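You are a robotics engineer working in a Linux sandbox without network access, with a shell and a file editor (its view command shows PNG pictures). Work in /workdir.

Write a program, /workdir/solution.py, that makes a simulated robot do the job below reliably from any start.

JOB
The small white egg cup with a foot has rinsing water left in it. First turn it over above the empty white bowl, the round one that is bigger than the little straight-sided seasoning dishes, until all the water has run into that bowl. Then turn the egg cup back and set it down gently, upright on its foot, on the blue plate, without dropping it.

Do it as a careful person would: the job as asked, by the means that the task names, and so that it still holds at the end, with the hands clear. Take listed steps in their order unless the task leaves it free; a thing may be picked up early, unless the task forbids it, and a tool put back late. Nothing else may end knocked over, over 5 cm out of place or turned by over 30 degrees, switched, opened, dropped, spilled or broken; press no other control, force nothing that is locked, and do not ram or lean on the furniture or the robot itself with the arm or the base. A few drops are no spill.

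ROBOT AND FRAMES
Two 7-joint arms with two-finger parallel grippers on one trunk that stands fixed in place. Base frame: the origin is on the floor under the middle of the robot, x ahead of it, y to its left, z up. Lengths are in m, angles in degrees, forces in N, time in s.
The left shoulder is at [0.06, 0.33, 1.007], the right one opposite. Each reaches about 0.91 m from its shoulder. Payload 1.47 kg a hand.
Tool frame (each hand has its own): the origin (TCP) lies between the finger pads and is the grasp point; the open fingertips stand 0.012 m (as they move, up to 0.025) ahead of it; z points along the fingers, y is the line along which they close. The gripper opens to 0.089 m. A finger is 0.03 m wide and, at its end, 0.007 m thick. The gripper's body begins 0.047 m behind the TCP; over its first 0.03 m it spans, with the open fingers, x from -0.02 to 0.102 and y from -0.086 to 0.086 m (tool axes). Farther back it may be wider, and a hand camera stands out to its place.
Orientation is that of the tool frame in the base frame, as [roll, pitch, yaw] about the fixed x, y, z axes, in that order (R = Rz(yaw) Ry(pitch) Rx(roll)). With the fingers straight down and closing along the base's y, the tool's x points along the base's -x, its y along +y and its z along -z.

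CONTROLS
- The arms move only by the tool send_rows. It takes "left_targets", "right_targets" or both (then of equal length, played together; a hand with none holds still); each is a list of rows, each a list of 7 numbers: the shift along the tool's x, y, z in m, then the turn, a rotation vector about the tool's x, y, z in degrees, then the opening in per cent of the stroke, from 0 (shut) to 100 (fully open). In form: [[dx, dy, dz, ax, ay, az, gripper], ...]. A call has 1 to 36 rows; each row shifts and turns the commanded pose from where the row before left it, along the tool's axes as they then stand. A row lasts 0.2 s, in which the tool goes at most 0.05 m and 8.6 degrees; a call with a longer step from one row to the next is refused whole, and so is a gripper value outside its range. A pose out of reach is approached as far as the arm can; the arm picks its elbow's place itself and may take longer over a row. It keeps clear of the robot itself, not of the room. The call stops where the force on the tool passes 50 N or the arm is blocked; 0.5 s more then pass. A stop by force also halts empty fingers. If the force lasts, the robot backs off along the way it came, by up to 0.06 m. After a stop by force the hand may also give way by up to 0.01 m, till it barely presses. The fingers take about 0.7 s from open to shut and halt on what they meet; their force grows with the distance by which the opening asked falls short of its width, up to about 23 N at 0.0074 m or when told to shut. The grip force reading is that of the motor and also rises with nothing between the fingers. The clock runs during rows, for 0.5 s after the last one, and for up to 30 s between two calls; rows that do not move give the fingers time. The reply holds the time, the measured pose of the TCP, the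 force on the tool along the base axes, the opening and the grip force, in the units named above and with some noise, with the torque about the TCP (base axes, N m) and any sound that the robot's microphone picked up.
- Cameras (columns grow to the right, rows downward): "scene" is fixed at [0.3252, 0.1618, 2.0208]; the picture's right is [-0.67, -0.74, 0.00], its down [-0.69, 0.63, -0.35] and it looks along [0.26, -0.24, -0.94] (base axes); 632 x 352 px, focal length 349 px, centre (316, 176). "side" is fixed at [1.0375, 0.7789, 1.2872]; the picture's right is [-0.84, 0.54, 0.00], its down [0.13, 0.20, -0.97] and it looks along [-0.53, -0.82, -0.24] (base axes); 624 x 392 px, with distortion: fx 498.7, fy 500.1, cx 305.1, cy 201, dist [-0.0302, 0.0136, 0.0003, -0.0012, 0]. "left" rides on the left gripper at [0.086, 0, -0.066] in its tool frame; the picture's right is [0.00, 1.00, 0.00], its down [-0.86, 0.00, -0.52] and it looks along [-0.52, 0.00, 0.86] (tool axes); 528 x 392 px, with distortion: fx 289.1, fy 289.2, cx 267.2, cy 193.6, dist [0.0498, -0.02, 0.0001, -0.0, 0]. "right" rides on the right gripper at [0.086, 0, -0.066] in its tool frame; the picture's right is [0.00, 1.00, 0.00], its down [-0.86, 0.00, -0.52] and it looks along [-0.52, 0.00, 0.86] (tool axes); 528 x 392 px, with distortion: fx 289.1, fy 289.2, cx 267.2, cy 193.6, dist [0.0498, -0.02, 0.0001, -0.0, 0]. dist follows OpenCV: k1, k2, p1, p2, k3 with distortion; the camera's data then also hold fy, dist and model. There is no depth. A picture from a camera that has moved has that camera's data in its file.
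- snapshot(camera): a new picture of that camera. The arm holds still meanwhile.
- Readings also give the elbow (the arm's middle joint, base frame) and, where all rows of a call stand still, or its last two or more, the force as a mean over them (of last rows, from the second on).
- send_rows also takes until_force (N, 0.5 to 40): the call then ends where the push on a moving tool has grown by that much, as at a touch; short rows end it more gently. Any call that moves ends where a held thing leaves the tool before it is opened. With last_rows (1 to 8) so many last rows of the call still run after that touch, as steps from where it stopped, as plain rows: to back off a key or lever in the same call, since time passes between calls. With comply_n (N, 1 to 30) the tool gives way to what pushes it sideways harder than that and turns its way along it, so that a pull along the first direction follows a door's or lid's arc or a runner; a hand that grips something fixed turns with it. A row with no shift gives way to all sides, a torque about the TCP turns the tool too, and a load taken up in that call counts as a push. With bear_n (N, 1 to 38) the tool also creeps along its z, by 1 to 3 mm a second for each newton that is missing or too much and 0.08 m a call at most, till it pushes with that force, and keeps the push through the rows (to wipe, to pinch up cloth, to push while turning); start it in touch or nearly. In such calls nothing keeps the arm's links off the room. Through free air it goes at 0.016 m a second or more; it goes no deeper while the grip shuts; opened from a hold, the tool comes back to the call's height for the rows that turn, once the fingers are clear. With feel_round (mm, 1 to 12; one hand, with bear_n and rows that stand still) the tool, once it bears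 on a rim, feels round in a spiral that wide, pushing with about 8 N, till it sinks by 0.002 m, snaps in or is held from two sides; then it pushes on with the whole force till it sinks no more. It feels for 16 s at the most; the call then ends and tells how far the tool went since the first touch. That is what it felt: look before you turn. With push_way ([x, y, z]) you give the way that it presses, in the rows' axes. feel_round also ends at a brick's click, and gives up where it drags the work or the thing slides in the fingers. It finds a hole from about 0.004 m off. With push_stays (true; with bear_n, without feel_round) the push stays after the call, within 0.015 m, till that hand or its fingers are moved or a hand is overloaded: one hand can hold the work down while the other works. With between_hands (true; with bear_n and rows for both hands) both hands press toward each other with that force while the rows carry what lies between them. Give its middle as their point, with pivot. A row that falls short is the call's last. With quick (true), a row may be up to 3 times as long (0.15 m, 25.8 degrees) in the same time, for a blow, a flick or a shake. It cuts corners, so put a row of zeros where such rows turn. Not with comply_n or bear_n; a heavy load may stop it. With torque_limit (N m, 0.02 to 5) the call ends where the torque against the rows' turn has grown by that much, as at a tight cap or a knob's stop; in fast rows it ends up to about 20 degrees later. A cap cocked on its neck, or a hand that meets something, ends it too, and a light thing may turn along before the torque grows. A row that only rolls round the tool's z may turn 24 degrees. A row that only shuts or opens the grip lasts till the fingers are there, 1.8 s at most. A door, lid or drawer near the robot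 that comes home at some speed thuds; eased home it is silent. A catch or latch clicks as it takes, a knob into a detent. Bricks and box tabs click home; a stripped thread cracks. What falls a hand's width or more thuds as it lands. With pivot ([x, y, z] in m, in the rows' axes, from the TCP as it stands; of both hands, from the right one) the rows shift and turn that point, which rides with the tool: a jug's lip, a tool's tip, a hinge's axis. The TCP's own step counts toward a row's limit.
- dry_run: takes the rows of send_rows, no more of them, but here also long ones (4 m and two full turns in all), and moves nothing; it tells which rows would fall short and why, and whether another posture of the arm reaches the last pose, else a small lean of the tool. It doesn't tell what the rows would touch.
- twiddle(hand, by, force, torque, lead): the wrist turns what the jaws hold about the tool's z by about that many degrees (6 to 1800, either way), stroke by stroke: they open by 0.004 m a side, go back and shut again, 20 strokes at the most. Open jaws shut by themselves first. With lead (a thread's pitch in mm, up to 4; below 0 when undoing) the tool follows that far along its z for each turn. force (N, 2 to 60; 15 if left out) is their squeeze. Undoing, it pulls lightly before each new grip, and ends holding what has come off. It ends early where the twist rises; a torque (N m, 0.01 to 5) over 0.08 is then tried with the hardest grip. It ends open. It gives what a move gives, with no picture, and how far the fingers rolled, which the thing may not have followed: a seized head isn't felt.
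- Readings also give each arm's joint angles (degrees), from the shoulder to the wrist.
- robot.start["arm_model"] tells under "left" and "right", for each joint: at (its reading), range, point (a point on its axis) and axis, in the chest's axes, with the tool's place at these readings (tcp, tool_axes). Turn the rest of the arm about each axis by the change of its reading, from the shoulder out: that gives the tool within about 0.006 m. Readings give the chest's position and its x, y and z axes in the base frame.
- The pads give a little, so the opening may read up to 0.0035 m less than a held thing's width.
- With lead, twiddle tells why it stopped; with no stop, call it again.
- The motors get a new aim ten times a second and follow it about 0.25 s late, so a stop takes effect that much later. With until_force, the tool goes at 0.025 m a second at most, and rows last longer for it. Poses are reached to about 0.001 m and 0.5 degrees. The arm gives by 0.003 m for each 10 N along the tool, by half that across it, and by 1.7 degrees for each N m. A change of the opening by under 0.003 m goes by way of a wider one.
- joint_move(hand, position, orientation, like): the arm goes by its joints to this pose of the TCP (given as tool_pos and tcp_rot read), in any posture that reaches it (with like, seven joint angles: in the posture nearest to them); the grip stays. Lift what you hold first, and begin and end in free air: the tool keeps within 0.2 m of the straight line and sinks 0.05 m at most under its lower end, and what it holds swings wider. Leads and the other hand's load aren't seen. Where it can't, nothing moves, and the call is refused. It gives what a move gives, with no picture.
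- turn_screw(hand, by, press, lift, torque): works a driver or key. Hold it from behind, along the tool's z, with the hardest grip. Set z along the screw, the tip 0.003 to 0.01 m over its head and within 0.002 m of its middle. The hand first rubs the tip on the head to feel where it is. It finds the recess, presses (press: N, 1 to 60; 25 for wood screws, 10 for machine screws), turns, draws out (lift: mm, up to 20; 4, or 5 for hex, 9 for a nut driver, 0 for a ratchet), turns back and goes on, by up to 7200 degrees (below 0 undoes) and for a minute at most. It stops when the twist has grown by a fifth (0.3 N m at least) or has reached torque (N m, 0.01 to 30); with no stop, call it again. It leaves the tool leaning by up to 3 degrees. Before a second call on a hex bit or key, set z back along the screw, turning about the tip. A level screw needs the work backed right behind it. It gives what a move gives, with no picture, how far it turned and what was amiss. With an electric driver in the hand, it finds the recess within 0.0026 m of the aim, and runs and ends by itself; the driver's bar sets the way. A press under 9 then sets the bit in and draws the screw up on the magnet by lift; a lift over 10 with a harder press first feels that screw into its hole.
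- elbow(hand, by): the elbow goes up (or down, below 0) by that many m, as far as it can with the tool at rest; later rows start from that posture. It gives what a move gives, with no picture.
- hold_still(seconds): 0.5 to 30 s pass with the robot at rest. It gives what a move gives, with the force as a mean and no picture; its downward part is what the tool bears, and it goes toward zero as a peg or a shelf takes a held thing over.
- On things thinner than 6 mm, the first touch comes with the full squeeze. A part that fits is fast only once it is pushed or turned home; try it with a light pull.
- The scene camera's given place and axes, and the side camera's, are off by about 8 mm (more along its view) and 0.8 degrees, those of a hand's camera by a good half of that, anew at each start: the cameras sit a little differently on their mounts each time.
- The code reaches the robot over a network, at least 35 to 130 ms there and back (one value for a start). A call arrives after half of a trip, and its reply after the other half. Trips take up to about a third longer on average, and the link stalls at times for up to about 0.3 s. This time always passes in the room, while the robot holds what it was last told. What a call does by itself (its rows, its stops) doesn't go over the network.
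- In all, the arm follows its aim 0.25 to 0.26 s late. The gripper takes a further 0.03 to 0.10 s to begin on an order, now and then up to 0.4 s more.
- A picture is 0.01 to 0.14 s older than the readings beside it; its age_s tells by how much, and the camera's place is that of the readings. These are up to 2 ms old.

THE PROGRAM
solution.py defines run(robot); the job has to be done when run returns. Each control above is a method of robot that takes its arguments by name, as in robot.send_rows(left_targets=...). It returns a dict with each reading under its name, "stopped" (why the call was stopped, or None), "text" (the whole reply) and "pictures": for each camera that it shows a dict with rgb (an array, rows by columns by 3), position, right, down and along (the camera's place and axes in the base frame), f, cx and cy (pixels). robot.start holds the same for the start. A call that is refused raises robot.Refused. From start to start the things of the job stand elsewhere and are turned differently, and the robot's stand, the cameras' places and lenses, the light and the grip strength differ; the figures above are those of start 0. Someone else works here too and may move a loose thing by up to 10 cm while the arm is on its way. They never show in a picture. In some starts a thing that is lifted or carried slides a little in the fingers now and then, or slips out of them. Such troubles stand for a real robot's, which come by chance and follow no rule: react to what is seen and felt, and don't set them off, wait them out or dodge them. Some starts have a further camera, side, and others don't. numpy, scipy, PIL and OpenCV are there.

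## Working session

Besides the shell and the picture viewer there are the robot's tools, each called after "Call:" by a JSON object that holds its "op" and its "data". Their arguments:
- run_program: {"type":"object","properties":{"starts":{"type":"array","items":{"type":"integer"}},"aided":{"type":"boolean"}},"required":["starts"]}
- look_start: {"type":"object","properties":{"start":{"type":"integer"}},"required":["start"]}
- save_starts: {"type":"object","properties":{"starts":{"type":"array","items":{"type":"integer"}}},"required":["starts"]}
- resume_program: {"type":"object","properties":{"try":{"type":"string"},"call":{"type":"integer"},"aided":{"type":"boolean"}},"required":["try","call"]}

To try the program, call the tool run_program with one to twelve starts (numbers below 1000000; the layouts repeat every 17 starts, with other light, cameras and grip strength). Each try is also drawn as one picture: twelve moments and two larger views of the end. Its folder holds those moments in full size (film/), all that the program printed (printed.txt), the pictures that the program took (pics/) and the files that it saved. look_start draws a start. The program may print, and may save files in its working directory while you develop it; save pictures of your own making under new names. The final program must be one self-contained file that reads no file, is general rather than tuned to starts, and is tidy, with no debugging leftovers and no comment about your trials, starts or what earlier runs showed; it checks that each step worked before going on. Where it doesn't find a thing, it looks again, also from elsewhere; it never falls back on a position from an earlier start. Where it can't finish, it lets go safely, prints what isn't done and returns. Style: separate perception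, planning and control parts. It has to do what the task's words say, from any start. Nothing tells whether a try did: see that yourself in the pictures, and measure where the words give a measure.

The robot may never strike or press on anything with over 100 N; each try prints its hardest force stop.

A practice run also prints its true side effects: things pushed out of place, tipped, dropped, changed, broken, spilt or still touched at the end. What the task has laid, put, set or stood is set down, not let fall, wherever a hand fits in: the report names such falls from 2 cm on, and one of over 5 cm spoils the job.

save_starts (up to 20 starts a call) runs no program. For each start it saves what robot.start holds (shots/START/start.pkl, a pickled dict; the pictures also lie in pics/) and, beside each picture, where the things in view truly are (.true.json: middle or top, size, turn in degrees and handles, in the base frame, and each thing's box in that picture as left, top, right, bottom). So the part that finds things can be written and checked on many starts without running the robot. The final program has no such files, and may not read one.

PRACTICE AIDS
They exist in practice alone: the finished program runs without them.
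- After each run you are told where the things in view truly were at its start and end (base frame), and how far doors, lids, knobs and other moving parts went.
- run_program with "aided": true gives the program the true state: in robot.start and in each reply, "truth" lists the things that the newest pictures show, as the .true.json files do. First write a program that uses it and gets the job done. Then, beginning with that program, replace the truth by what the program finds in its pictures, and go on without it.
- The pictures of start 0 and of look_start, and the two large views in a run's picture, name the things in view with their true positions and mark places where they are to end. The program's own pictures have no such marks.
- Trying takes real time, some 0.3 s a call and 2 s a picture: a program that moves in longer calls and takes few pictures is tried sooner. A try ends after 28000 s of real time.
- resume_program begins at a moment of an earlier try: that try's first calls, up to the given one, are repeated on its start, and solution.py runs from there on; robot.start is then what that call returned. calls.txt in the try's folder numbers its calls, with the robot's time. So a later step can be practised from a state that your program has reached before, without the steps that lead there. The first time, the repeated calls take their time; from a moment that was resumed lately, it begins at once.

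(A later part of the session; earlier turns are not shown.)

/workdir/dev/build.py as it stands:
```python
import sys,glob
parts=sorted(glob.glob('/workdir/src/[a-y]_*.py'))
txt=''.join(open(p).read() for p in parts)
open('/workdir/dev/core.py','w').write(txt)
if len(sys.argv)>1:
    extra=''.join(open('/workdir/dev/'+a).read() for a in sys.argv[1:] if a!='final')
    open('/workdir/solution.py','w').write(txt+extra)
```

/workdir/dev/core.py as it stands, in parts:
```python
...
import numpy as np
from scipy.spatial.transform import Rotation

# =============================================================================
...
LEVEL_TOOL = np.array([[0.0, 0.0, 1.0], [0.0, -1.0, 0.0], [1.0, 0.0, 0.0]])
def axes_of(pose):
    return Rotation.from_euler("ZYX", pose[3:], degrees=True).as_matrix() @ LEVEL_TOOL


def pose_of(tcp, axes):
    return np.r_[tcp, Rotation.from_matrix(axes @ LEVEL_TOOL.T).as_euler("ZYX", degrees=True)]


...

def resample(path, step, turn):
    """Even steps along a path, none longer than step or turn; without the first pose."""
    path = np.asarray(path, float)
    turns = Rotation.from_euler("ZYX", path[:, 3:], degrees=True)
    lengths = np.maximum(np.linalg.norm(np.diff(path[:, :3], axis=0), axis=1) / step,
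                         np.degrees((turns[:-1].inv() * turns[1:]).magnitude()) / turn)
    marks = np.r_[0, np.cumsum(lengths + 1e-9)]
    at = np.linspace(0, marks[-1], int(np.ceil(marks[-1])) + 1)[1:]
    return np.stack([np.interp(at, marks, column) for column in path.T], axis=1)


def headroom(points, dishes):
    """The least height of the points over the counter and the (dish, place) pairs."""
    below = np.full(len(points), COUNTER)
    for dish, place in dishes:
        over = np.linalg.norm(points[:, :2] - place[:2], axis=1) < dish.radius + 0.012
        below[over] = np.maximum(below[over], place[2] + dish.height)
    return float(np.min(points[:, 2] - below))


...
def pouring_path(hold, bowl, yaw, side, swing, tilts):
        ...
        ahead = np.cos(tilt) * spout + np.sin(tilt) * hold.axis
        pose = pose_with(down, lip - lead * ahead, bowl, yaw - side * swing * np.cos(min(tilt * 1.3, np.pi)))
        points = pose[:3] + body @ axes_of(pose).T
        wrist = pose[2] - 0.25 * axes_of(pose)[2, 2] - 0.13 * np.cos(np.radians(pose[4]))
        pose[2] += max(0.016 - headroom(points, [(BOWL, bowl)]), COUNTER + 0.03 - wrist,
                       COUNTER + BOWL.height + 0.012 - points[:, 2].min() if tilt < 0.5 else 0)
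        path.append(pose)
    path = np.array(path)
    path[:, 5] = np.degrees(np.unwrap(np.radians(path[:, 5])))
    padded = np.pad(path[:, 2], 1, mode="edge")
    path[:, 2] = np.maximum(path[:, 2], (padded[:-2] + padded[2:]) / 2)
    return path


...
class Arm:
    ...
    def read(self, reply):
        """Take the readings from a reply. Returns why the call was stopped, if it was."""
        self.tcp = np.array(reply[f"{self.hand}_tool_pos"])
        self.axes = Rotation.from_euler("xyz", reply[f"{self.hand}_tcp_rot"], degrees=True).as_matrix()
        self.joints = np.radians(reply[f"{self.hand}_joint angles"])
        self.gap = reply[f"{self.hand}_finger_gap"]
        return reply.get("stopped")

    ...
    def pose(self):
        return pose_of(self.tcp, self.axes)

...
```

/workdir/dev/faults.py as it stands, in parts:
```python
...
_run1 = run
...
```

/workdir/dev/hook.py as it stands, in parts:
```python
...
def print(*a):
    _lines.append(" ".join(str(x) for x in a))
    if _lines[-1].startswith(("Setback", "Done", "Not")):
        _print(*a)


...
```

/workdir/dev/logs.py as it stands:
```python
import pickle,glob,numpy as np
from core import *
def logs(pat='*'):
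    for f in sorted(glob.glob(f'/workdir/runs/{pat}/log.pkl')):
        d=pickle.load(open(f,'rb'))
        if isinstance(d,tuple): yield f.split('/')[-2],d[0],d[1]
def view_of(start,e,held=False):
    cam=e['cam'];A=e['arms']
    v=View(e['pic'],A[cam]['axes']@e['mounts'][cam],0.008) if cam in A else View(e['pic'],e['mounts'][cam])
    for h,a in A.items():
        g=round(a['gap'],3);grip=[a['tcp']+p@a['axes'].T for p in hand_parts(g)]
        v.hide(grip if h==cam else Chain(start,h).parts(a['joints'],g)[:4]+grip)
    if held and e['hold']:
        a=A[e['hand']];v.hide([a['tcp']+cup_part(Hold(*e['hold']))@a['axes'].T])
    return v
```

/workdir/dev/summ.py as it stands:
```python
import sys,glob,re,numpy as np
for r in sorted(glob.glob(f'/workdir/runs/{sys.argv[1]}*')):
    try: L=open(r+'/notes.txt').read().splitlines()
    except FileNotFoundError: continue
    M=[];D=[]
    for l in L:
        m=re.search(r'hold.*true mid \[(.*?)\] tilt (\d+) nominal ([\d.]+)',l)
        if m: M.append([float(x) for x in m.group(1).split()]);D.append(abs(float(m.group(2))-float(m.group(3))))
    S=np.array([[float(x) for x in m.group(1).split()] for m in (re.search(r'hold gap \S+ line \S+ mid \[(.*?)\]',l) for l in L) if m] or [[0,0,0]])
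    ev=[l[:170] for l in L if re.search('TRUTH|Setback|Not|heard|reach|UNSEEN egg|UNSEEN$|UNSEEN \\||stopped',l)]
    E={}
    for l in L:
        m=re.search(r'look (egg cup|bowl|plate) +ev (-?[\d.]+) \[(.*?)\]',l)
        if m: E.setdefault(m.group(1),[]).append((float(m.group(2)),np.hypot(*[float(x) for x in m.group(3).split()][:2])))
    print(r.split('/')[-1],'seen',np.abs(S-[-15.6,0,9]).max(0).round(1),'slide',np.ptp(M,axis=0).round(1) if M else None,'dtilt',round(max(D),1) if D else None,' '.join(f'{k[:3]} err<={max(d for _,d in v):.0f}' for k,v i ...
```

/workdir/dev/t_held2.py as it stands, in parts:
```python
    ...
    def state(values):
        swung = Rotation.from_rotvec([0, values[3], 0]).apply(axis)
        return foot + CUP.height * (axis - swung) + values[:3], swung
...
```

Call:
{"op": "run_program", "data": {"starts": [1,10,11,12,13,16,521,236], "aided": true}}

```text
start 1: the program ran to its end; ended at 58 s after 40 calls; force stops 0; side effects: egg cup is still touched; picture: runs/027_start1/film.png
truly, at the start (base frame, m): egg cup middle [0.635, -0.12, 0.931], turned 154.0 degrees; dip bowl middle [0.715, 0.025, 0.927], turned -171.0 degrees; dinner plate middle [0.72, 0.305, 0.912], turned 1.0 degrees
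truly, at the end (base frame, m): egg cup middle [0.63, -0.01, 1.034], turned 168.0 degrees; dip bowl middle [0.715, 0.025, 0.927], turned -171.0 degrees; dinner plate middle [0.72, 0.305, 0.912], turned 1.0 degrees; roasted tomato middle [0.992, -0.012, 0.925], turned 35.0 degrees; roasted tomato middle [0.99, 0.052, 0.925], turned -20.0 degrees; side plate middle [1.01, 0.02, 0.91], turned -90.0 degrees; roasted tomato middle [1.045, 0.02, 0.926], turned -160.0 degrees
truly, parts that move: top drawer slides from 0 (shut) to 475 (open) mm: 0 at the start, 0 to 0 on the way, 0 at the end; kitchen scale tare button slides from 0 (shut) to 2 (open) mm: -0 at the start, -0 to -0 on the way, -0 at the end

start 10: the program ran to its end; ended at 54 s after 40 calls; force stops 0; side effects: egg cup is still touched; picture: runs/027_start10/film.png
truly, at the start (base frame, m): egg cup middle [0.663, -0.184, 0.931], turned 92.0 degrees; dip bowl middle [0.745, -0.456, 0.927], turned -105.0 degrees; dinner plate middle [0.738, 0.067, 0.912], turned 86.0 degrees
truly, at the end (base frame, m): egg cup middle [0.656, -0.467, 1.032], turned 83.0 degrees; dip bowl middle [0.745, -0.456, 0.927], turned -105.0 degrees; dinner plate middle [0.738, 0.067, 0.912], turned 86.0 degrees; top drawer middle [0.847, -0.5, 0.779], slid to 0.0 (shut 0.0, open 0.475); roasted shallot piece middle [0.995, -0.348, 0.955], turned 47.0 degrees; roasted shallot piece middle [1.015, -0.405, 0.941], turned -6.0 degrees; roasted shallot piece middle [1.008, -0.348, 0.947], turned 56.0 degrees; clay mortar middle [1.03, -0.381, 0.984], turned -90.0 degrees; yellow cloth middle [1.017, -0.349, 0.903], its own corners [[0.924, -0.255, 0.903], [0.918, -0.432, 0.903], [1.105, -0.438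, 0.906], [1.11, -0.262, 0.903]], 100% lying open; roasted shallot piece middle [1.056, -0.407, 0.939], turned -5.0 degrees; wooden pestle middle [1.09, -0.353, 1.061], turned -168.0 degrees
truly, parts that move: top drawer slides from 0 (shut) to 475 (open) mm: 0 at the start, 0 to 0 on the way, 0 at the end; second drawer slides from 0 (shut) to 475 (open) mm: 0 at the start, 0 to 0 on the way, 0 at the end

start 11: the program ran to its end; ended at 56 s after 40 calls; force stops 0; side effects: egg cup is still touched; picture: runs/027_start11/film.png
truly, at the start (base frame, m): egg cup middle [0.659, -0.055, 0.931], turned -144.0 degrees; dip bowl middle [0.67, -0.436, 0.927], turned 30.0 degrees; dinner plate middle [0.664, 0.228, 0.912], turned 101.0 degrees
truly, at the end (base frame, m): egg cup middle [0.596, -0.388, 1.035], turned 157.0 degrees; dip bowl middle [0.67, -0.436, 0.927], turned 31.0 degrees; dinner plate middle [0.664, 0.228, 0.912], turned 101.0 degrees; top drawer middle [0.797, -0.5, 0.779], slid to 0.0 (shut 0.0, open 0.475); clay mortar middle [0.98, -0.38, 0.984], turned -90.0 degrees; yellow cloth middle [0.967, -0.348, 0.903], its own corners [[0.874, -0.255, 0.903], [0.868, -0.432, 0.903], [1.055, -0.438, 0.906], [1.06, -0.262, 0.903]], 100% lying open; wooden pestle middle [1.04, -0.352, 1.061], turned -168.0 degrees
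truly, parts that move: kitchen scale tare button slides from 0 (shut) to 2 (open) mm: -0 at the start, -0 to -0 on the way, -0 at the end; top drawer slides from 0 (shut) to 475 (open) mm: 0 at the start, 0 to 0 on the way, 0 at the end; second drawer slides from 0 (shut) to 475 (open) mm: 0 at the start, 0 to 0 on the way, 0 at the end

start 12: the program ran to its end; ended at 54 s after 40 calls; force stops 0; side effects: egg cup is still touched; picture: runs/027_start12/film.png
truly, at the start (base frame, m): egg cup middle [0.63, -0.065, 0.931], turned 111.0 degrees; dip bowl middle [0.724, -0.379, 0.927], turned 37.0 degrees; dinner plate middle [0.672, 0.142, 0.912], turned 101.0 degrees
truly, at the end (base frame, m): egg cup middle [0.652, -0.324, 1.032], turned 48.0 degrees; dip bowl middle [0.724, -0.379, 0.927], turned 37.0 degrees; dinner plate middle [0.672, 0.142, 0.912], turned 101.0 degrees; clay mortar middle [0.98, -0.381, 0.984], turned -90.0 degrees; yellow cloth middle [0.967, -0.349, 0.903], its own corners [[0.874, -0.255, 0.903], [0.868, -0.432, 0.903], [1.055, -0.438, 0.906], [1.06, -0.262, 0.903]], 100% lying open; top drawer middle [0.797, -0.5, 0.779], slid to 0.0 (shut 0.0, open 0.475); wooden pestle middle [1.04, -0.353, 1.061], turned -168.0 degrees; roasted tomato middle [0.942, -0.112, 0.925], turned 35.0 degrees; side plate middle [0.96, -0.08, 0.91], turned -90.0 degrees; roasted tomato middle [0.94, -0.048, 0.925], turned -20.0 degrees; roasted tomato middle [0.995, -0.08, 0.926], turned -160.0 degrees
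truly, parts that move: kitchen scale tare button slides from 0 (shut) to 2 (open) mm: -0 at the start, -0 to -0 on the way, -0 at the end; top drawer slides from 0 (shut) to 475 (open) mm: 0 at the start, 0 to 0 on the way, 0 at the end; second drawer slides from 0 (shut) to 475 (open) mm: 0 at the start, 0 to 0 on the way, 0 at the end

start 13: the program ran to its end; ended at 52 s after 40 calls; force stops 0; side effects: egg cup is still touched; picture: runs/027_start13/film.png
truly, at the start (base frame, m): egg cup middle [0.721, -0.056, 0.931], turned -33.0 degrees; dip bowl middle [0.709, -0.228, 0.927], turned 83.0 degrees; dinner plate middle [0.655, 0.323, 0.912], turned 3.0 degrees
truly, at the end (base frame, m): egg cup middle [0.622, -0.206, 1.031], turned -72.0 degrees; dip bowl middle [0.709, -0.228, 0.927], turned 83.0 degrees; dinner plate middle [0.655, 0.323, 0.912], turned 3.0 degrees; roasted shallot piece middle [0.945, -0.298, 0.955], turned 48.0 degrees; spring onion slice middle [0.946, -0.317, 0.952], turned -168.0 degrees; spring onion slice middle [0.938, -0.351, 0.95], turned -125.0 degrees; roasted shallot piece middle [0.958, -0.298, 0.947], turned 56.0 degrees; roasted tomato middle [0.942, -0.062, 0.925], turned 35.0 degrees; roasted shallot piece middle [0.95, -0.364, 0.943], turned -50.0 degrees; spring onion slice middle [0.961, -0.35, 0.954], turned 155.0 degrees; clay mortar middle [0.98, -0.33, 0.984], turned -90.0 degrees; yellow cloth middle [0.967, -0.298, 0.903], its own corners [[0.874, -0.205, 0.903], [0.868, -0.382, 0.903], [1.055, -0.388, 0.906], [1.06, -0.212, 0.903]], 100% lying open; roasted shallot piece middle [0.965, -0.355, 0.941], turned -6.0 degrees; roasted tomato middle [0.94, 0.002, 0.925], turned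 -20.0 degrees; top drawer middle [0.797, -0.45, 0.779], slid to 0.0 (shut 0.0, open 0.475); side plate middle [0.96, -0.03, 0.91], turned -90.0 degrees
truly, parts that move: top drawer slides from 0 (shut) to 475 (open) mm: 0 at the start, 0 to 0 on the way, 0 at the end

start 16: the program ran to its end; ended at 55 s after 40 calls; force stops 0; side effects: egg cup is still touched; picture: runs/027_start16/film.png
truly, at the start (base frame, m): egg cup middle [0.717, -0.087, 0.931], turned 131.0 degrees; dip bowl middle [0.73, -0.416, 0.927], turned -40.0 degrees; dinner plate middle [0.76, 0.21, 0.912], turned -90.0 degrees
truly, at the end (base frame, m): egg cup middle [0.637, -0.432, 1.033], turned 119.0 degrees; dip bowl middle [0.73, -0.416, 0.927], turned -40.0 degrees; dinner plate middle [0.76, 0.21, 0.912], turned -90.0 degrees; top drawer middle [0.847, -0.45, 0.779], slid to 0.0 (shut 0.0, open 0.475); clay mortar middle [1.03, -0.331, 0.984], turned -90.0 degrees; yellow cloth middle [1.017, -0.299, 0.903], its own corners [[0.924, -0.205, 0.903], [0.918, -0.382, 0.903], [1.105, -0.388, 0.906], [1.11, -0.212, 0.903]], 100% lying open
truly, parts that move: top drawer slides from 0 (shut) to 475 (open) mm: 0 at the start, 0 to 0 on the way, 0 at the end; second drawer slides from 0 (shut) to 475 (open) mm: 0 at the start, 0 to 0 on the way, 0 at the end

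start 521: the program ran to its end; ended at 56 s after 40 calls; force stops 0; side effects: egg cup is still touched; picture: runs/027_start521/film.png
truly, at the start (base frame, m): egg cup middle [0.659, -0.055, 0.931], turned -144.0 degrees; dip bowl middle [0.67, -0.436, 0.927], turned 30.0 degrees; dinner plate middle [0.664, 0.228, 0.912], turned 101.0 degrees
truly, at the end (base frame, m): egg cup middle [0.594, -0.388, 1.032], turned 158.0 degrees; dip bowl middle [0.67, -0.436, 0.927], turned 30.0 degrees; dinner plate middle [0.664, 0.228, 0.912], turned 101.0 degrees; roasted shallot piece middle [0.933, -0.362, 0.957], turned -108.0 degrees; top drawer middle [0.797, -0.5, 0.779], slid to 0.0 (shut 0.0, open 0.475); roasted shallot piece middle [0.945, -0.348, 0.955], turned 48.0 degrees; spring onion slice middle [0.946, -0.367, 0.952], turned -168.0 degrees; roasted shallot piece middle [0.958, -0.348, 0.947], turned 56.0 degrees; clay mortar middle [0.98, -0.38, 0.984], turned -90.0 degrees; yellow cloth middle [0.967, -0.348, 0.903], its own corners [[0.874, -0.255, 0.903], [0.868, -0.432, 0.903], [1.055, -0.438, 0.906], [1.06, -0.262, 0.903]], 100% lying open; wooden pestle middle [1.04, -0.352, 1.061], turned -168.0 degrees
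truly, parts that move: kitchen scale tare button slides from 0 (shut) to 2 (open) mm: -0 at the start, -0 to -0 on the way, -0 at the end; top drawer slides from 0 (shut) to 475 (open) mm: 0 at the start, 0 to 0 on the way, 0 at the end; second drawer slides from 0 (shut) to 475 (open) mm: 0 at the start, 0 to 0 on the way, 0 at the end

start 236: the program ran to its end; ended at 54 s after 40 calls; force stops 0; side effects: egg cup is still touched; picture: runs/027_start236/film.png
truly, at the start (base frame, m): egg cup middle [0.819, -0.182, 0.931], turned 162.0 degrees; dip bowl middle [0.759, -0.347, 0.927], turned -143.0 degrees; dinner plate middle [0.744, 0.337, 0.912], turned -178.0 degrees
truly, at the end (base frame, m): egg cup middle [0.685, -0.299, 1.031], turned 159.0 degrees; dip bowl middle [0.759, -0.347, 0.927], turned -143.0 degrees; dinner plate middle [0.744, 0.337, 0.912], turned -178.0 degrees; roasted shallot piece middle [0.995, -0.298, 0.955], turned 47.0 degrees; roasted shallot piece middle [1.008, -0.298, 0.947], turned 56.0 degrees; top drawer middle [0.847, -0.45, 0.779], slid to 0.0 (shut 0.0, open 0.475); roasted shallot piece middle [1.015, -0.355, 0.941], turned -6.0 degrees; clay mortar middle [1.03, -0.331, 0.984], turned -90.0 degrees; yellow cloth middle [1.017, -0.299, 0.903], its own corners [[0.924, -0.205, 0.903], [0.918, -0.382, 0.903], [1.105, -0.388, 0.906], [1.11, -0.212, 0.903]], 100% lying open; wooden pestle middle [1.09, -0.303, 1.061], turned -168.0 degrees; roasted tomato middle [0.992, -0.062, 0.925], turned 35.0 degrees; side plate middle [1.01, -0.03, 0.91], turned -90.0 degrees; roasted tomato middle [0.99, 0.002, 0.925], turned -20.0 degrees
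truly, parts that move: top drawer slides from 0 (shut) to 475 (open) mm: 0 at the start, 0 to 0 on the way, 0 at the end; second drawer slides from 0 (shut) to 475 (open) mm: 0 at the start, 0 to 0 on the way, 0 at the end
```

```bash
cd /workdir && python3 dev/summ.py 027; cd dev; python3 t_pool.py '017*' '027*'
```

```text
027_start1 seen [1.7 0.8 0.7] slide [1.  0.8 1.1] dtilt 0.7 pla err<=3 bow err<=6 egg err<=4
027_start10 seen [1.6 0.7 3.5] slide [0.8 0.5 0.7] dtilt 0.9 pla err<=6 bow err<=4 egg err<=5
027_start11 seen [2.8 1.  2.3] slide [0.7 0.6 0.9] dtilt 0.9 pla err<=9 bow err<=10 egg err<=3
027_start12 seen [1.4 0.4 1. ] slide [0.9 0.6 0.8] dtilt 0.2 pla err<=4 bow err<=1 egg err<=5
027_start13 seen [0.5 0.3 3.8] slide [1.1 0.4 0.7] dtilt 0.8 pla err<=8 bow err<=5 egg err<=5
027_start16 seen [3.9 0.4 0.6] slide [0.7 0.4 0.6] dtilt 0.8 pla err<=3 bow err<=6 egg err<=5
027_start236 seen [2.4 0.1 4.1] slide [1.1 1.1 0.4] dtilt 0.9 pla err<=10 bow err<=12 egg err<=12 
       TRUTH posture 55.95878389657104 [-93.5 -75.4  73.8  98.   68.9  43.5   4.4] [-88.4, -42.7, 92.4, 103.2, 12.9, 22.4, 35.6]
027_start521 seen [1.3 0.7 1.4] slide [0.7 0.9 1.4] dtilt 0.7 pla err<=3 bow err<=6 egg err<=2
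start0 | 017 y-8: 32.93 32.99
start11 | 017 y-14: 33.36 33.32 | 027 y-19: 33.41 33.26
start12 | 017 y-9: 34.94 34.93 | 027 y-24: 35.06 35.04
start13 | 017 y-51: 33.96 33.91 | 027 y-1: 33.97 33.91
start16 | 017 y-47: 33.80 33.81 | 027 y23: 33.84 33.78
start236 | 017 y-61: 34.08 34.01 | 027 y-21: 34.07 34.11
start521 | 017 y-14: 34.30 34.32 | 027 y-19: 34.29 34.29
start9 | 017 y4: 32.72 32.73
start1 | 027 y35: 32.92 33.13
start10 | 027 y20: 34.12 33.05
```

```bash
cd /workdir && cat dev/faults.py dev/mkfault.py
```

```text
# ---- practice-only faults in the program's own beliefs ----
_FAULTS = FAULT_TABLE
_run1 = run


def run(robot):
    c = [t["centre"] for t in robot.start["truth"] if t["name"] == "dinner plate"][0]
    key = min(_FAULTS, key=lambda k: np.hypot(k[0] - c[0], k[1] - c[1]))
    faults = _FAULTS[key].split()
    _print("faults", faults)
    if "noside" in faults:
        robot.start["pictures"].pop("side", None)
    state = {}
    look, update, pick, pour, onplate = Job.look, Layout.update, Job.pick, Job.pour, Job.set_on_plate

    def look2(self, *dishes, **kw):
        ok = look(self, *dishes, **kw)
        for name, d, pair, shift in (("bowl", BOWL, (PLATE, BOWL), [0.03, -0.07, 0]), ("plate", PLATE, (BOWL, PLATE), [-0.04, -0.07, 0])):
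            if name in faults and dishes == pair and not state.get(name):
                state[name] = 1
                self.layout.places[d] = self.layout.places[d] + shift
        return ok
    Job.look = look2

    def update2(self, views, dish, anywhere=False):
        tag = "unseen-" + dish.name.split()[-1]
        state[tag] = state.get(tag, 0) + 1
        if tag in faults and state[tag] <= 2:
            return False
        if "lost-" + dish.name.split()[-1] in faults and _P.job.hold:
            return False
        return update(self, views, dish, anywhere)
    Layout.update = update2

    grip = Arm.grip

    def grip2(self, opening):
        for tag, d in (("high", [0, 0, 0.007]), ("short", -0.008 * heading(self.pose[3]))):
            if opening == 0 and tag in faults and not state.get(tag):
                state[tag] = 1
                self.follow([moved(self.pose, np.array(d))])
        if opening == 0 and "miss" in faults and not state.get("miss"):
            state["miss"] = 1
            self.follow([standoff(self.pose, 0.06)])
        grip(self, opening)
    Arm.grip = grip2
    try:
        _run1(robot)
    finally:
        Job.look, Layout.update, Arm.grip = look, update, grip
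import sys,lib,subprocess
tab={}
for a in sys.argv[1:]:
    n,f=a.split(':');tab[tuple(float(x) for x in lib.truth(int(n)%17)['dinner plate'][:2])]=f.replace(',',' ')
open('/workdir/dev/faults_.py','w').write(open('/workdir/dev/faults.py').read().replace('FAULT_TABLE',repr(tab)))
subprocess.run(['python3','/workdir/dev/build.py','hook.py','faults_.py'])
```

```bash
cd /workdir/dev && python3 - <<'E'
s=open('faults.py').read()
s=s.replace('''    try:
        _run1(robot)
''','''    class _R:
        def __getattr__(self, name):
            if name == "joint_move":
                k = state["jm"] = state.get("jm", 0) + 1
                if "refuse-all" in faults or f"refuse{k}" in faults:
                    def no(**kw):
                        raise robot.Refused("injected")
                    return no
            return getattr(robot, name)
    try:
        _run1(_R())
''')
open('faults.py','w').write(s)
E
python3 mkfault.py 0:refuse1 2:refuse2 3:refuse2,refuse3 13:refuse-all 7:bowl,plate,noside 9:short,unseen-cup 12:miss,unseen-bowl 6:high,unseen-plate 14:lost-bowl
```

```text
(no output)
```

Call:
{"op": "run_program", "data": {"starts": [0,2,3,13,7,9,12,6,14], "aided": true}}

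```text
start 0: the program ran to its end; ended at 76 s after 58 calls; force stops 0; side effects: none; picture: runs/028_start0/film.png
truly, at the start (base frame, m): egg cup middle [0.654, -0.078, 0.931], turned 21.0 degrees; dip bowl middle [0.692, -0.36, 0.927], turned 20.0 degrees; dinner plate middle [0.665, 0.244, 0.912], turned -167.0 degrees
truly, at the end (base frame, m): egg cup middle [0.665, 0.243, 0.937], turned 28.0 degrees; dip bowl middle [0.692, -0.36, 0.927], turned 20.0 degrees; dinner plate middle [0.665, 0.244, 0.912], turned -167.0 degrees; kitchen scale tare button middle [0.884, 0.31, 0.919], slid to -0.0 (shut 0.0, open 0.002)
truly, parts that move: top drawer slides from 0 (shut) to 475 (open) mm: 0 at the start, 0 to 0 on the way, 0 at the end; second drawer slides from 0 (shut) to 475 (open) mm: 0 at the start, 0 to 0 on the way, 0 at the end; kitchen scale tare button slides from 0 (shut) to 2 (open) mm: -0 at the start, -0 to -0 on the way, -0 at the end
faults ['refuse1']
solution.py:793: UserWarning: Gimbal lock detected. Setting third angle to zero since it is not possible to uniquely determine all angles.
  here = self.pose
Setback: row 1 steps farther than a row can; nothing moved.
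solution.py:1320: UserWarning: Gimbal lock detected. Setting third angle to zero since it is not possible to uniquely determine all angles.
  for tag, d in (("high", [0, 0, 0.007]), ("short", -0.008 * heading(self.pose[3]))):
solution.py:1097: UserWarning: Gimbal lock detected. Setting third angle to zero since it is not possible to uniquely determine all angles.
  arm.follow([moved(arm.pose, max(COUNTER + 0.22 - arm.tcp[2], 0.001) * UP)], 0.02)
Done: the egg cup is emptied into the bowl and stands on the plate.

start 2: the program ran to its end; ended at 64 s after 52 calls; force stops 0; side effects: none; picture: runs/028_start2/film.png
truly, at the start (base frame, m): egg cup middle [0.681, -0.048, 0.931], turned 72.0 degrees; dip bowl middle [0.638, -0.204, 0.927], turned -123.0 degrees; dinner plate middle [0.661, 0.244, 0.912], turned 85.0 degrees
truly, at the end (base frame, m): egg cup middle [0.658, 0.243, 0.937], turned 125.0 degrees; dip bowl middle [0.638, -0.204, 0.927], turned -123.0 degrees; dinner plate middle [0.661, 0.244, 0.912], turned 85.0 degrees; kitchen scale tare button middle [0.884, 0.31, 0.919], slid to -0.0 (shut 0.0, open 0.002)
truly, parts that move: kitchen scale tare button slides from 0 (shut) to 2 (open) mm: -0 at the start, -0 to -0 on the way, -0 at the end; top drawer slides from 0 (shut) to 475 (open) mm: 0 at the start, 0 to 0 on the way, 0 at the end
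faults ['refuse2']
Done: the egg cup is emptied into the bowl and stands on the plate.

start 3: the program ran to its end; ended at 96 s after 84 calls; force stops 0; side effects: none; picture: runs/028_start3/film.png
truly, at the start (base frame, m): egg cup middle [0.588, -0.056, 0.931], turned -89.0 degrees; dip bowl middle [0.584, -0.243, 0.927], turned -94.0 degrees; dinner plate middle [0.601, 0.294, 0.912], turned -176.0 degrees
truly, at the end (base frame, m): egg cup middle [0.602, 0.296, 0.937], turned -98.0 degrees; dip bowl middle [0.584, -0.243, 0.927], turned -94.0 degrees; dinner plate middle [0.601, 0.294, 0.912], turned -176.0 degrees; kitchen scale tare button middle [0.834, 0.26, 0.919], slid to -0.0 (shut 0.0, open 0.002)
truly, parts that move: kitchen scale tare button slides from 0 (shut) to 2 (open) mm: -0 at the start, -0 to -0 on the way, -0 at the end; top drawer slides from 0 (shut) to 475 (open) mm: 0 at the start, 0 to 0 on the way, 0 at the end
faults ['refuse2', 'refuse3']
solution.py:793: UserWarning: Gimbal lock detected. Setting third angle to zero since it is not possible to uniquely determine all angles.
  here = self.pose
Done: the egg cup is emptied into the bowl and stands on the plate.

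start 13: the program ran to its end; ended at 73 s after 52 calls; force stops 0; side effects: none; picture: runs/028_start13/film.png
truly, at the start (base frame, m): egg cup middle [0.721, -0.056, 0.931], turned -33.0 degrees; dip bowl middle [0.709, -0.228, 0.927], turned 83.0 degrees; dinner plate middle [0.655, 0.323, 0.912], turned 3.0 degrees
truly, at the end (base frame, m): egg cup middle [0.656, 0.323, 0.937], turned -23.0 degrees; dip bowl middle [0.709, -0.228, 0.927], turned 83.0 degrees; dinner plate middle [0.655, 0.323, 0.912], turned 3.0 degrees; kitchen scale tare button middle [0.884, 0.31, 0.919], slid to -0.0 (shut 0.0, open 0.002)
truly, parts that move: top drawer slides from 0 (shut) to 475 (open) mm: 0 at the start, 0 to 0 on the way, 0 at the end; kitchen scale tare button slides from 0 (shut) to 2 (open) mm: -0 at the start, -0 to -0 on the way, -0 at the end
faults ['refuse-all']
solution.py:793: UserWarning: Gimbal lock detected. Setting third angle to zero since it is not possible to uniquely determine all angles.
  here = self.pose
Done: the egg cup is emptied into the bowl and stands on the plate.

start 7: the program ran to its end; ended at 86 s after 68 calls; force stops 0; side effects: none; picture: runs/028_start7/film.png
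truly, at the start (base frame, m): egg cup middle [0.563, -0.144, 0.931], turned 98.0 degrees; dip bowl middle [0.646, -0.403, 0.927], turned 162.0 degrees; dinner plate middle [0.601, 0.16, 0.912], turned -92.0 degrees
truly, at the end (base frame, m): egg cup middle [0.599, 0.159, 0.937], turned 150.0 degrees; dip bowl middle [0.646, -0.403, 0.927], turned 162.0 degrees; dinner plate middle [0.601, 0.16, 0.912], turned -92.0 degrees; kitchen scale tare button middle [0.834, 0.31, 0.919], slid to -0.0 (shut 0.0, open 0.002)
truly, parts that move: top drawer slides from 0 (shut) to 475 (open) mm: 0 at the start, 0 to 0 on the way, 0 at the end; second drawer slides from 0 (shut) to 475 (open) mm: 0 at the start, 0 to 0 on the way, 0 at the end; kitchen scale tare button slides from 0 (shut) to 2 (open) mm: -0 at the start, -0 to -0 on the way, -0 at the end; left cupboard door turns from 0 (shut) to 108 (open) degrees: 0 at the start, 0 to 0 on the way, 0 at the end
faults ['bowl', 'plate', 'noside']
Setback: the bowl isn't where it was.
Setback: the plate isn't where it was.
Done: the egg cup is emptied into the bowl and stands on the plate.

start 9: the program ran to its end; ended at 75 s after 63 calls; force stops 0; side effects: none; picture: runs/028_start9/film.png
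truly, at the start (base frame, m): egg cup middle [0.588, 0.049, 0.931], turned 10.0 degrees; dip bowl middle [0.655, -0.293, 0.927], turned 169.0 degrees; dinner plate middle [0.71, 0.26, 0.912], turned -90.0 degrees
truly, at the end (base frame, m): egg cup middle [0.708, 0.261, 0.937], turned -15.0 degrees; dip bowl middle [0.655, -0.293, 0.927], turned 169.0 degrees; dinner plate middle [0.71, 0.26, 0.912], turned -90.0 degrees; kitchen scale tare button middle [0.884, 0.36, 0.919], slid to -0.0 (shut 0.0, open 0.002); roasted tomato middle [0.94, 0.052, 0.925], turned -20.0 degrees; spoon middle [0.94, 0.175, 0.909], turned -2.0 degrees; tongs middle [0.986, 0.285, 0.915], turned 2.0 degrees
truly, parts that move: kitchen scale tare button slides from 0 (shut) to 2 (open) mm: -0 at the start, -0 to -0 on the way, -0 at the end; top drawer slides from 0 (shut) to 475 (open) mm: 0 at the start, 0 to 0 on the way, 0 at the end; second drawer slides from 0 (shut) to 475 (open) mm: 0 at the start, 0 to 0 on the way, 0 at the end
faults ['short', 'unseen-cup']
Setback: the egg cup has slid in the fingers.
Done: the egg cup is emptied into the bowl and stands on the plate.

start 12: the program ran to its end; ended at 89 s after 82 calls; force stops 0; side effects: none; picture: runs/028_start12/film.png
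truly, at the start (base frame, m): egg cup middle [0.63, -0.065, 0.931], turned 111.0 degrees; dip bowl middle [0.724, -0.379, 0.927], turned 37.0 degrees; dinner plate middle [0.672, 0.142, 0.912], turned 101.0 degrees
truly, at the end (base frame, m): egg cup middle [0.673, 0.141, 0.937], turned 95.0 degrees; dip bowl middle [0.724, -0.379, 0.927], turned 37.0 degrees; dinner plate middle [0.672, 0.142, 0.912], turned 101.0 degrees; kitchen scale tare button middle [0.884, 0.26, 0.919], slid to -0.0 (shut 0.0, open 0.002)
truly, parts that move: kitchen scale tare button slides from 0 (shut) to 2 (open) mm: -0 at the start, -0 to -0 on the way, -0 at the end; top drawer slides from 0 (shut) to 475 (open) mm: 0 at the start, 0 to 0 on the way, 0 at the end; second drawer slides from 0 (shut) to 475 (open) mm: 0 at the start, 0 to 0 on the way, 0 at the end
faults ['miss', 'unseen-bowl']
Setback: the egg cup isn't in the fingers.
Done: the egg cup is emptied into the bowl and stands on the plate.

start 6: the program ran to its end; ended at 74 s after 63 calls; force stops 0; side effects: none; picture: runs/028_start6/film.png
truly, at the start (base frame, m): egg cup middle [0.584, -0.214, 0.931], turned -103.0 degrees; dip bowl middle [0.729, -0.157, 0.927], turned 155.0 degrees; dinner plate middle [0.682, 0.304, 0.912], turned 82.0 degrees
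truly, at the end (base frame, m): egg cup middle [0.683, 0.302, 0.937], turned -27.0 degrees; dip bowl middle [0.729, -0.157, 0.927], turned 155.0 degrees; dinner plate middle [0.682, 0.304, 0.912], turned 82.0 degrees; kitchen scale tare button middle [0.884, 0.31, 0.919], slid to -0.0 (shut 0.0, open 0.002); tongs middle [0.986, 0.235, 0.915], turned 2.0 degrees
truly, parts that move: top drawer slides from 0 (shut) to 475 (open) mm: 0 at the start, 0 to 0 on the way, 0 at the end; second drawer slides from 0 (shut) to 475 (open) mm: 0 at the start, 0 to 0 on the way, 0 at the end; kitchen scale tare button slides from 0 (shut) to 2 (open) mm: -0 at the start, -0 to -0 on the way, -0 at the end
faults ['high', 'unseen-plate']
Setback: the egg cup has slid in the fingers.
Done: the egg cup is emptied into the bowl and stands on the plate.

start 14: the program ran to its end; ended at 81 s after 60 calls; force stops 0; side effects: none; picture: runs/028_start14/film.png
truly, at the start (base frame, m): egg cup middle [0.75, -0.012, 0.931], turned 169.0 degrees; dip bowl middle [0.67, -0.369, 0.927], turned -130.0 degrees; dinner plate middle [0.667, 0.244, 0.912], turned 4.0 degrees
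truly, at the end (base frame, m): egg cup middle [0.748, -0.003, 0.931], turned 170.0 degrees; dip bowl middle [0.67, -0.369, 0.927], turned -130.0 degrees; dinner plate middle [0.667, 0.244, 0.912], turned 4.0 degrees; roasted tomato middle [0.942, -0.062, 0.925], turned 35.0 degrees; roasted tomato middle [0.94, 0.002, 0.925], turned -20.0 degrees; side plate middle [0.96, -0.03, 0.91], turned -90.0 degrees; roasted tomato middle [0.995, -0.03, 0.926], turned -160.0 degrees; roasted shallot piece middle [0.933, -0.312, 0.957], turned -108.0 degrees; roasted shallot piece middle [0.945, -0.298, 0.955], turned 48.0 degrees; spoon middle [0.94, 0.125, 0.909], turned -2.0 degrees; spring onion slice middle [0.946, -0.317, 0.952], turned -168.0 degrees
truly, parts that move: kitchen scale tare button slides from 0 (shut) to 2 (open) mm: -0 at the start, -0 to -0 on the way, -0 at the end; top drawer slides from 0 (shut) to 475 (open) mm: 0 at the start, 0 to 0 on the way, 0 at the end; second drawer slides from 0 (shut) to 475 (open) mm: 0 at the start, 0 to 0 on the way, 0 at the end
faults ['lost-bowl']
Setback: the bowl isn't in sight.
Not done, as the bowl isn't standing anywhere in sight: the water isn't in the bowl; the egg cup isn't standing on the plate.
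```

```bash
cd /workdir && python3 - <<'E'
def rep(a,b):
    global s
    assert s.count(a)==1,(s.count(a),a)
    s=s.replace(a,b)
p='src/a_head.py';s=open(p).read()
rep('import Rotation\n','import Rotation, Slerp\n')
rep('''    return np.r_[tcp, Rotation.from_matrix(axes @ LEVEL_TOOL.T).as_euler("ZYX", degrees=True)]
''','''    x, y, z = axes.T
    yaw = np.arctan2(z[1], z[0])
    left = np.array([-np.sin(yaw), np.cos(yaw), 0.0])
    return np.r_[tcp, np.degrees([yaw, np.arctan2(-z[2], np.hypot(*z[:2])), np.arctan2(-x @ left, -y @ left)])]
''')
open(p,'w').write(s)
p='src/c_plan.py';s=open(p).read()
a=s.index('def resample(');b=s.index('def headroom(')
s=s[:a]+'''def resample(path, step, turn):
    """Even steps along a path, none longer than step or turn; without the first pose."""
    places = np.array(path)[:, :3]
    turns = Rotation.from_matrix([axes_of(pose) for pose in path])
    lengths = np.maximum(np.linalg.norm(np.diff(places, axis=0), axis=1) / step,
                         np.degrees((turns[:-1].inv() * turns[1:]).magnitude()) / turn)
    marks = np.r_[0, np.cumsum(lengths + 1e-9)]
    at = np.linspace(0, marks[-1], int(np.ceil(marks[-1])) + 1)[1:]
    places = np.stack([np.interp(at, marks, column) for column in places.T], axis=1)
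    return list(map(pose_of, places, Slerp(marks, turns)(at).as_matrix()))


'''+s[b:]
rep('''    path[:, 5] = np.degrees(np.unwrap(np.radians(path[:, 5])))
''','')
open(p,'w').write(s)
p='src/d_ctrl.py';s=open(p).read()
rep('''        here = self.pose
        here[5] += 360 * round((path[0][5] - here[5]) / 360)
        poses = resample(np.vstack([here, *path]), step, turn)
''','''        poses = resample([self.pose, *path], step, turn)
''')
open(p,'w').write(s)
E
python3 dev/build.py; cd dev; python3 - <<'E'
from core import *
rng=np.random.default_rng(0);m=0
for k in range(3000):
    p=np.r_[0,0,0,rng.uniform(-180,180),rng.choice([90,-90,rng.uniform(-90,90)]),rng.uniform(-180,180)]
    q=pose_of(p[:3],axes_of(p));m=max(m,np.abs(axes_of(q)-axes_of(p)).max())
    if abs(p[4])<89: assert np.allclose(p,q)
print(m, pose_of(np.zeros(3),np.diag([-1.,1,-1])), resample([p,p],.01,3))
E
cp o0.txt /tmp/x; (OMP_NUM_THREADS=1 python3 t_elb.py 0 1 2 3 4 5 6 7 8 > o0.txt 2>&1 & OMP_NUM_THREADS=1 python3 t_elb.py 9 10 11 12 13 14 15 16 > o1.txt 2>&1; wait); cat o0.txt o1.txt | cut -c1-140
```

```text
9.43689570931383e-16 [  0.   0.   0.   0.  90. 180.] [array([  0.        ,   0.        ,   0.        ,  17.67407541,
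        90.        , 162.32592459])]
 0  1s r [-61 -46  56 129  96  59 -80] y  38 p 30   9.8 pour y -13>  37 side  1  5.4 t165 sig 0.110 rate  18 spare  26 far [ 0.74 -0.35  1.0
 1  3s l [109  28 -65  92 -35  47  79] y   7 p 30   9.5 pour y  35>  35 side  1  5.5 t165 sig 0.056 rate   9 spare  52 far [0.76 0.02 1.01] 
 2  2s r [ 91  34 -58  79 -32  68  86] y -36 p 30  10.2 pour y -48> -48 side -1  5.8 t165 sig 0.096 rate  11 spare  68 far [ 0.68 -0.2   1.0
 3  1s r [-48 -51  46 137  93  63 -80] y  42 p 30  10.7 pour y  39>  39 side  1  5.4 t165 sig 0.100 rate  11 spare  34 far [ 0.63 -0.24  1.0
 4  4s r [ -8  24  65  91 -84  79  97] y -25 p 30  10.8 pour y -46> -46 side -1  6.6 t165 sig 0.069 rate  11 spare  57 far [ 0.62 -0.2   1.0
 5  1s r [-89 -53  84 101  98  42 -54] y  22 p 30   9.2 pour y  -6>  44 side  1  5.6 t165 sig 0.066 rate  15 spare  44 far [ 0.69 -0.29  1.0
 6  5s r [ 78 -20 -26 124 -70  80 103] y -33 p 30  12.2 pour y -45> -45 side -1  6.2 t165 sig 0.093 rate  10 spare  58 far [ 0.77 -0.16  1.0
 7  3s r [ 91  -2 -34 108 -60  88 107] y -40 p 30  10.5 pour y -67> -67 side -1  6.3 t165 sig 0.121 rate  11 spare  60 far [ 0.73 -0.31  1.0
 8  4s r [ 99  11 -47  97 -53  78 100] y -34 p 30  10.0 pour y -49> -49 side -1  5.4 t165 sig 0.123 rate  11 spare  67 far [ 0.7  -0.21  1.0
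 9  7s r [107  25 -55  87 -41  71  92] y -24 p 30  11.2 pour y -56> -56 side -1  6.0 t165 sig 0.101 rate  11 spare  68 far [ 0.71 -0.19  1.0
10  1s r [-66 -48  51 133  95  61 -80] y  29 p 30   9.7 pour y  20>  20 side  1  5.8 t165 sig 0.115 rate  10 spare  25 far [ 0.79 -0.45  1.0
11  1s r [-62 -44  59 127  96  58 -80] y  40 p 30  10.0 pour y -20>  30 side  1  5.6 t165 sig 0.104 rate  19 spare  22 far [ 0.72 -0.43  1.0
12  1s r [-56 -47  52 132  95  60 -80] y  40 p 30   9.3 pour y -14>  36 side  1  5.7 t165 sig 0.116 rate  15 spare  19 far [ 0.77 -0.37  1.0
13  1s r [-76 -41  71 116  98  55 -79] y  38 p 30  10.0 pour y  -1>  49 side  1  5.2 t165 sig 0.121 rate  15 spare  35 far [ 0.75 -0.23  1.0
14  1s r [-77 -52  78 109  98  43 -57] y  25 p 30   8.8 pour y -29>  21 side  1  5.1 t165 sig 0.067 rate   8 spare  27 far [ 0.72 -0.37  1.0
15  3s r [-94 -53  80 107  98  42 -56] y  11 p 30 106.1 pour y -11>  39 side  1  4.7 t165 sig 0.122 rate  12 spare  20 far [ 0.8  -0.34  1.0
16  1s r [-75 -42  68 119  98  56 -79] y  35 p 30  10.9 pour y  23>  23 side  1  5.5 t165 sig 0.126 rate  10 spare  25 far [ 0.78 -0.41  1.0
```

```bash
cd /workdir && python3 dev/build.py final && (python3 -m pyflakes solution.py 2>&1 | head; awk 'length>120{print FILENAME": "FNR" "length}' solution.py; grep -nE "open\(|pickle|truth|start [0-9]|trial|earlier|debug|TODO" solution.py; python3 - <<'E'
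import ast,re
src=open('solution.py').read();t=ast.parse(src)
names=[n.name for n in ast.walk(t) if isinstance(n,(ast.FunctionDef,ast.ClassDef))]+[x.id for n in t.body if isinstance(n,ast.Assign) for y in n.targets for x in ast.walk(y) if isinstance(x,ast.Name)]
print('unused:',[n for n in names if len(re.findall(r'\b'+n+r'\b',src))<2])
E
); sed -n '/^# Planning/,/^def pouring_path/p' solution.py
```

```text
python3.13: No module named pyflakes
unused: []
# Planning
# =============================================================================

# Joint angles for a hand that points ahead; the first counts from the hand's bearing.
# An elbow that leans to one side keeps the wrist bent, and so free to turn the cup over.
ELBOW_IN = (-89, -53, 68, 121, 97, 44, -59)
ELBOW_OUT = (74, -28, -70, 122, -79, 19, 58)
ELBOW_UP = (0, -9, 0, 130, 0, -1, 0)


class Chain:
    """The kinematics of one arm, with joint angles in radians."""

    def __init__(self, start, hand):
        model = start["arm_model"][hand]
        chest, origin = np.array(start["chest axes"]), np.array(start["chest position"])
        self.at, self.limits = np.radians(model["at"]), np.radians(model["range"])
        self.points = np.array(model["point"]) @ chest + origin
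        self.directions = unit(np.array(model["axis"]) @ chest)
        self.tcp = np.array(model["tcp"]) @ chest + origin
        self.axes = Rotation.from_matrix((np.array(model["tool_axes"]) @ chest).T).as_matrix()
        self.shoulder = self.points[1]

    def frames(self, joints):
        """The TCP, the tool's axes, and a point on and the direction of each joint's axis."""
        turns = Rotation.from_rotvec(self.directions * (joints - self.at)[:, None]).as_matrix()
        turn, shift = np.eye(3), np.zeros(3)
        points, directions = np.empty((7, 3)), np.empty((7, 3))
        for i, own in enumerate(turns):
            points[i], directions[i] = turn @ self.points[i] + shift, turn @ self.directions[i]
            turn = turn @ own
            shift = points[i] - turn @ self.points[i]
        return turn @ self.tcp + shift, turn @ self.axes, points, directions

    def follow(self, joints, pose, tries=8):
        """The least joint motion that reaches a pose, which is how the arm itself moves.

        Returns the joints and how freely the arm can move on from there, or None.
        """
        wanted = axes_of(pose)
        for _ in range(tries):
            tcp, axes, points, directions = self.frames(joints)
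            error = np.r_[pose[:3] - tcp, cv2.Rodrigues(wanted @ axes.T)[0].ravel()]
            jacobian = np.vstack([np.cross(directions, tcp - points).T, directions.T])
            square = jacobian @ jacobian.T
            if np.abs(error).max() < 5e-4:
                return joints, np.sqrt(max(np.linalg.eigvalsh(square)[0], 0))
            change = jacobian.T @ np.linalg.solve(square + 1e-5 * np.eye(6), error)
            joints = joints + change * min(1.0, 0.3 / np.abs(change).max())
        return None

    def bearing(self, place):
        """The yaw that points from the shoulder to a place."""
        return np.degrees(np.arctan2(*(place - self.shoulder)[1::-1]))

    def posture(self, pose, elbow):
        """Joints for a pose with the elbow so placed, or None."""
        joints = np.radians([elbow[0] + self.bearing(pose[:3]) * np.sign(self.directions[0, 2]), *elbow[1:]])
        for step in np.linspace(pose_of(*self.frames(joints)[:2]), pose, 8):
            reached = self.follow(joints, step, 25)
            if reached:
                joints = reached[0]
        return joints if reached else None

    def parking(self, joints):
        """These joints with the first turned so that the hand is out at the arm's own side."""
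        turn = np.sign(self.shoulder[1]) * 50 - self.bearing(self.frames(joints)[0])
        first = joints[0] + np.radians(turn) * np.sign(self.directions[0, 2])
        return np.r_[np.clip(first, *(0.95 * self.limits[0])), joints[1:]]

    def parts(self, joints, gap):
        """The arm's links, then the gripper's parts, as convex point clouds in the base frame."""
        tcp, axes, points, directions = self.frames(joints)
        shoulder, elbow, wrist, flange = points[[1, 3, 5, 6]]
        bend, hinge = directions[3], directions[5]
        forearm = wrist - 0.21 * directions[4] * np.sign(directions[4] @ (wrist - elbow))
        links = (
            (0.062, shoulder, points[2], elbow + 0.03 * bend),
            (0.055, elbow + 0.03 * bend, elbow - 0.08 * bend, forearm),
            (0.048, forearm, (forearm + wrist) / 2, wrist - 0.065 * hinge, wrist),
            (0.045, wrist, flange - 0.11 * axes[:, 2], flange - 0.04 * axes[:, 2]),
        )
        return ([(np.array(centres)[:, None] + radius * BALL).reshape(-1, 3) for radius, *centres in links]
                + [tcp + part @ axes.T for part in hand_parts(gap)])


# A planned step: its cost, the arm's joints at its start and end, and the poses it goes through.
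Plan = namedtuple("Plan", "cost first last path")

GRIP_HEIGHT = 0.049                 # of the TCP over the foot
CARRY_HEIGHT = 0.072                # of the foot over the counter: clears all three dishes
HELD_GAP = 2 * CUP.radius
DRY_TILT = 18                       # the water is still well below the lip
DRAINED_TILT = 125                  # the water has left
EASY = 11                           # cost of a job so easy that no better plan is sought
OUT_OF_REACH = 100                  # cost of a step that an arm can't do
BARE_MARGINS = np.array([0.005, 0.008, 0.10])               # see margins()
AMPLE_MARGINS = np.array([0.015, 0.040, 0.35])
PITCHES = (30, 42, 55)              # of the grasp; the flattest suits the pour best
YAW_OFFSETS = (0, 15, -15, 30, -30, 45, -45, 60, -60)       # from the line that leads from the shoulder


def hold_at(pitch):
    """The hold that a grasp at this pitch gives."""
    axis = np.array([np.cos(np.radians(pitch)), 0.0, -np.sin(np.radians(pitch))])
    return Hold(-GRIP_HEIGHT * axis, axis)


def pose_with(down, point, place, yaw):
    """The pose in which the tool's direction down is plumb and its point is at the place."""
    pose = np.array([0, 0, 0, yaw, np.degrees(np.arcsin(down[2])),
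                     np.degrees(np.arctan2(down[1], -down[0]))])
    pose[:3] = place - axes_of(pose) @ point
    return pose


def upright(hold, place, yaw):
    """The pose that has the held cup upright with its foot at the place."""
    return pose_with(-hold.axis, hold.foot, place, yaw)


def moved(pose, shift):
    return np.r_[pose[:3] + shift, pose[3:]]


def carried(hold, place, yaw):
    """The pose that has the held cup upright over the place, at carrying height."""
    return upright(hold, np.array([*place[:2], COUNTER + CARRY_HEIGHT]), yaw)


def standoff(grasp, distance=0.085):
    """A pose from which the open fingers go straight on to the cup."""
    return moved(grasp, -distance * axes_of(grasp)[:, 2])


def viewpoint(grasp):
    """A pose well above the dishes that has the cup in the middle of the hand's picture."""
    return moved(grasp, 0.19 * UP - 0.11 * heading(grasp[3]))


def resample(path, step, turn):
    """Even steps along a path, none longer than step or turn; without the first pose."""
    places = np.array(path)[:, :3]
    turns = Rotation.from_matrix([axes_of(pose) for pose in path])
    lengths = np.maximum(np.linalg.norm(np.diff(places, axis=0), axis=1) / step,
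                         np.degrees((turns[:-1].inv() * turns[1:]).magnitude()) / turn)
    marks = np.r_[0, np.cumsum(lengths + 1e-9)]
    at = np.linspace(0, marks[-1], int(np.ceil(marks[-1])) + 1)[1:]
    places = np.stack([np.interp(at, marks, column) for column in places.T], axis=1)
    return list(map(pose_of, places, Slerp(marks, turns)(at).as_matrix()))


def headroom(points, dishes):
    """The least height of the points over the counter and the (dish, place) pairs."""
    below = np.full(len(points), COUNTER)
    for dish, place in dishes:
        over = np.linalg.norm(points[:, :2] - place[:2], axis=1) < dish.radius + 0.012
        below[over] = np.maximum(below[over], place[2] + dish.height)
    return float(np.min(points[:, 2] - below))


def margins(chain, joints, dishes, gap):
    """The arm's room over the counter and dishes, round the mast, and to its joints' limits."""
    parts = chain.parts(joints, gap)
    return (min(headroom(np.vstack(parts[4:]), dishes), headroom(np.vstack(parts[1:4]), dishes) - 0.008),
            np.linalg.norm(np.vstack(parts[:2])[:, :2] - MAST, axis=1).min() - MAST_RADIUS,
            np.abs(joints[:, None] - chain.limits).min())


def rehearse(chain, first, path, dishes, gap, budget=np.inf):
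    """Play a path through on the model of the arm, from these joints.

    The cost grows with the joints' travel, near singular postures and as the
    margins shrink. Returns None where the path can't be run safely.
    """
    joints, cost, least = first, 0.0, AMPLE_MARGINS
    for pose in resample(path, 0.025, 7):
        reached = chain.follow(joints, pose)
        if reached is None:
            return None
        cost += np.linalg.norm(reached[0] - joints) + 20 * max(0.05 - reached[1], 0)
        joints, freedom = reached
        least = np.minimum(least, margins(chain, joints, dishes, gap))
        if np.any(least < BARE_MARGINS) or freedom < 0.012 or cost > budget:
            return None
    return Plan(cost + 4 * np.sum((AMPLE_MARGINS - least) / (AMPLE_MARGINS - BARE_MARGINS)), first, joints, path)


def cheapest(chain, options, dishes, gap):
    """The best Plan among (extra cost, first joints, path) options, or None."""
    best = None
    for extra, joints, path in options:
        budget = best.cost - extra if best else np.inf
        plan = rehearse(chain, joints, path, dishes, gap, budget) if joints is not None else None
        if plan and plan.cost < budget:
            best = plan._replace(cost=plan.cost + extra)
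    return best


def yaws(chain, place, offsets=YAW_OFFSETS):
    """(extra cost, yaw) for a place; the hand stays on the robot's side, clear of the clutter."""
    options = [(offset, chain.bearing(place) + offset) for offset in offsets]
    return [(0.012 * abs(offset) + 0.03 * max(abs(yaw) - 45, 0), yaw)
            for offset, yaw in options if abs(yaw) <= 75]


def plan_pick(chain, cup, dishes, elbow, offsets):
    """Viewpoint, standoff, grasp and lift, from a fresh posture."""
    def options():
        for pitch, (extra, yaw) in product(PITCHES, yaws(chain, cup, offsets)):
            grasp = upright(hold_at(pitch), cup, yaw)
            path = [viewpoint(grasp), standoff(grasp), grasp, carried(hold_at(pitch), cup, yaw)]
            yield extra + 0.25 * (pitch - PITCHES[0]), chain.posture(path[0], elbow), path
    return cheapest(chain, options(), dishes, STROKE)


def pouring_path(hold, bowl, yaw, side, swing, tilts):
```

```bash
cd /workdir && md5sum solution.py && cp solution.py dev/final_029.py && python3 -c "
L=[7004,18105,29206,40307,51408,62509,73610,84711,95812,106913,118014,129115,140216,151317,162418,173519,184620]
print([x%17 for x in L])"
```

```text
f648cab27e83023e0af83014a2ba21bf  solution.py
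[0, 0, 0, 0, 0, 0, 0, 0, 0, 0, 0, 0, 0, 0, 0, 0, 0]
```

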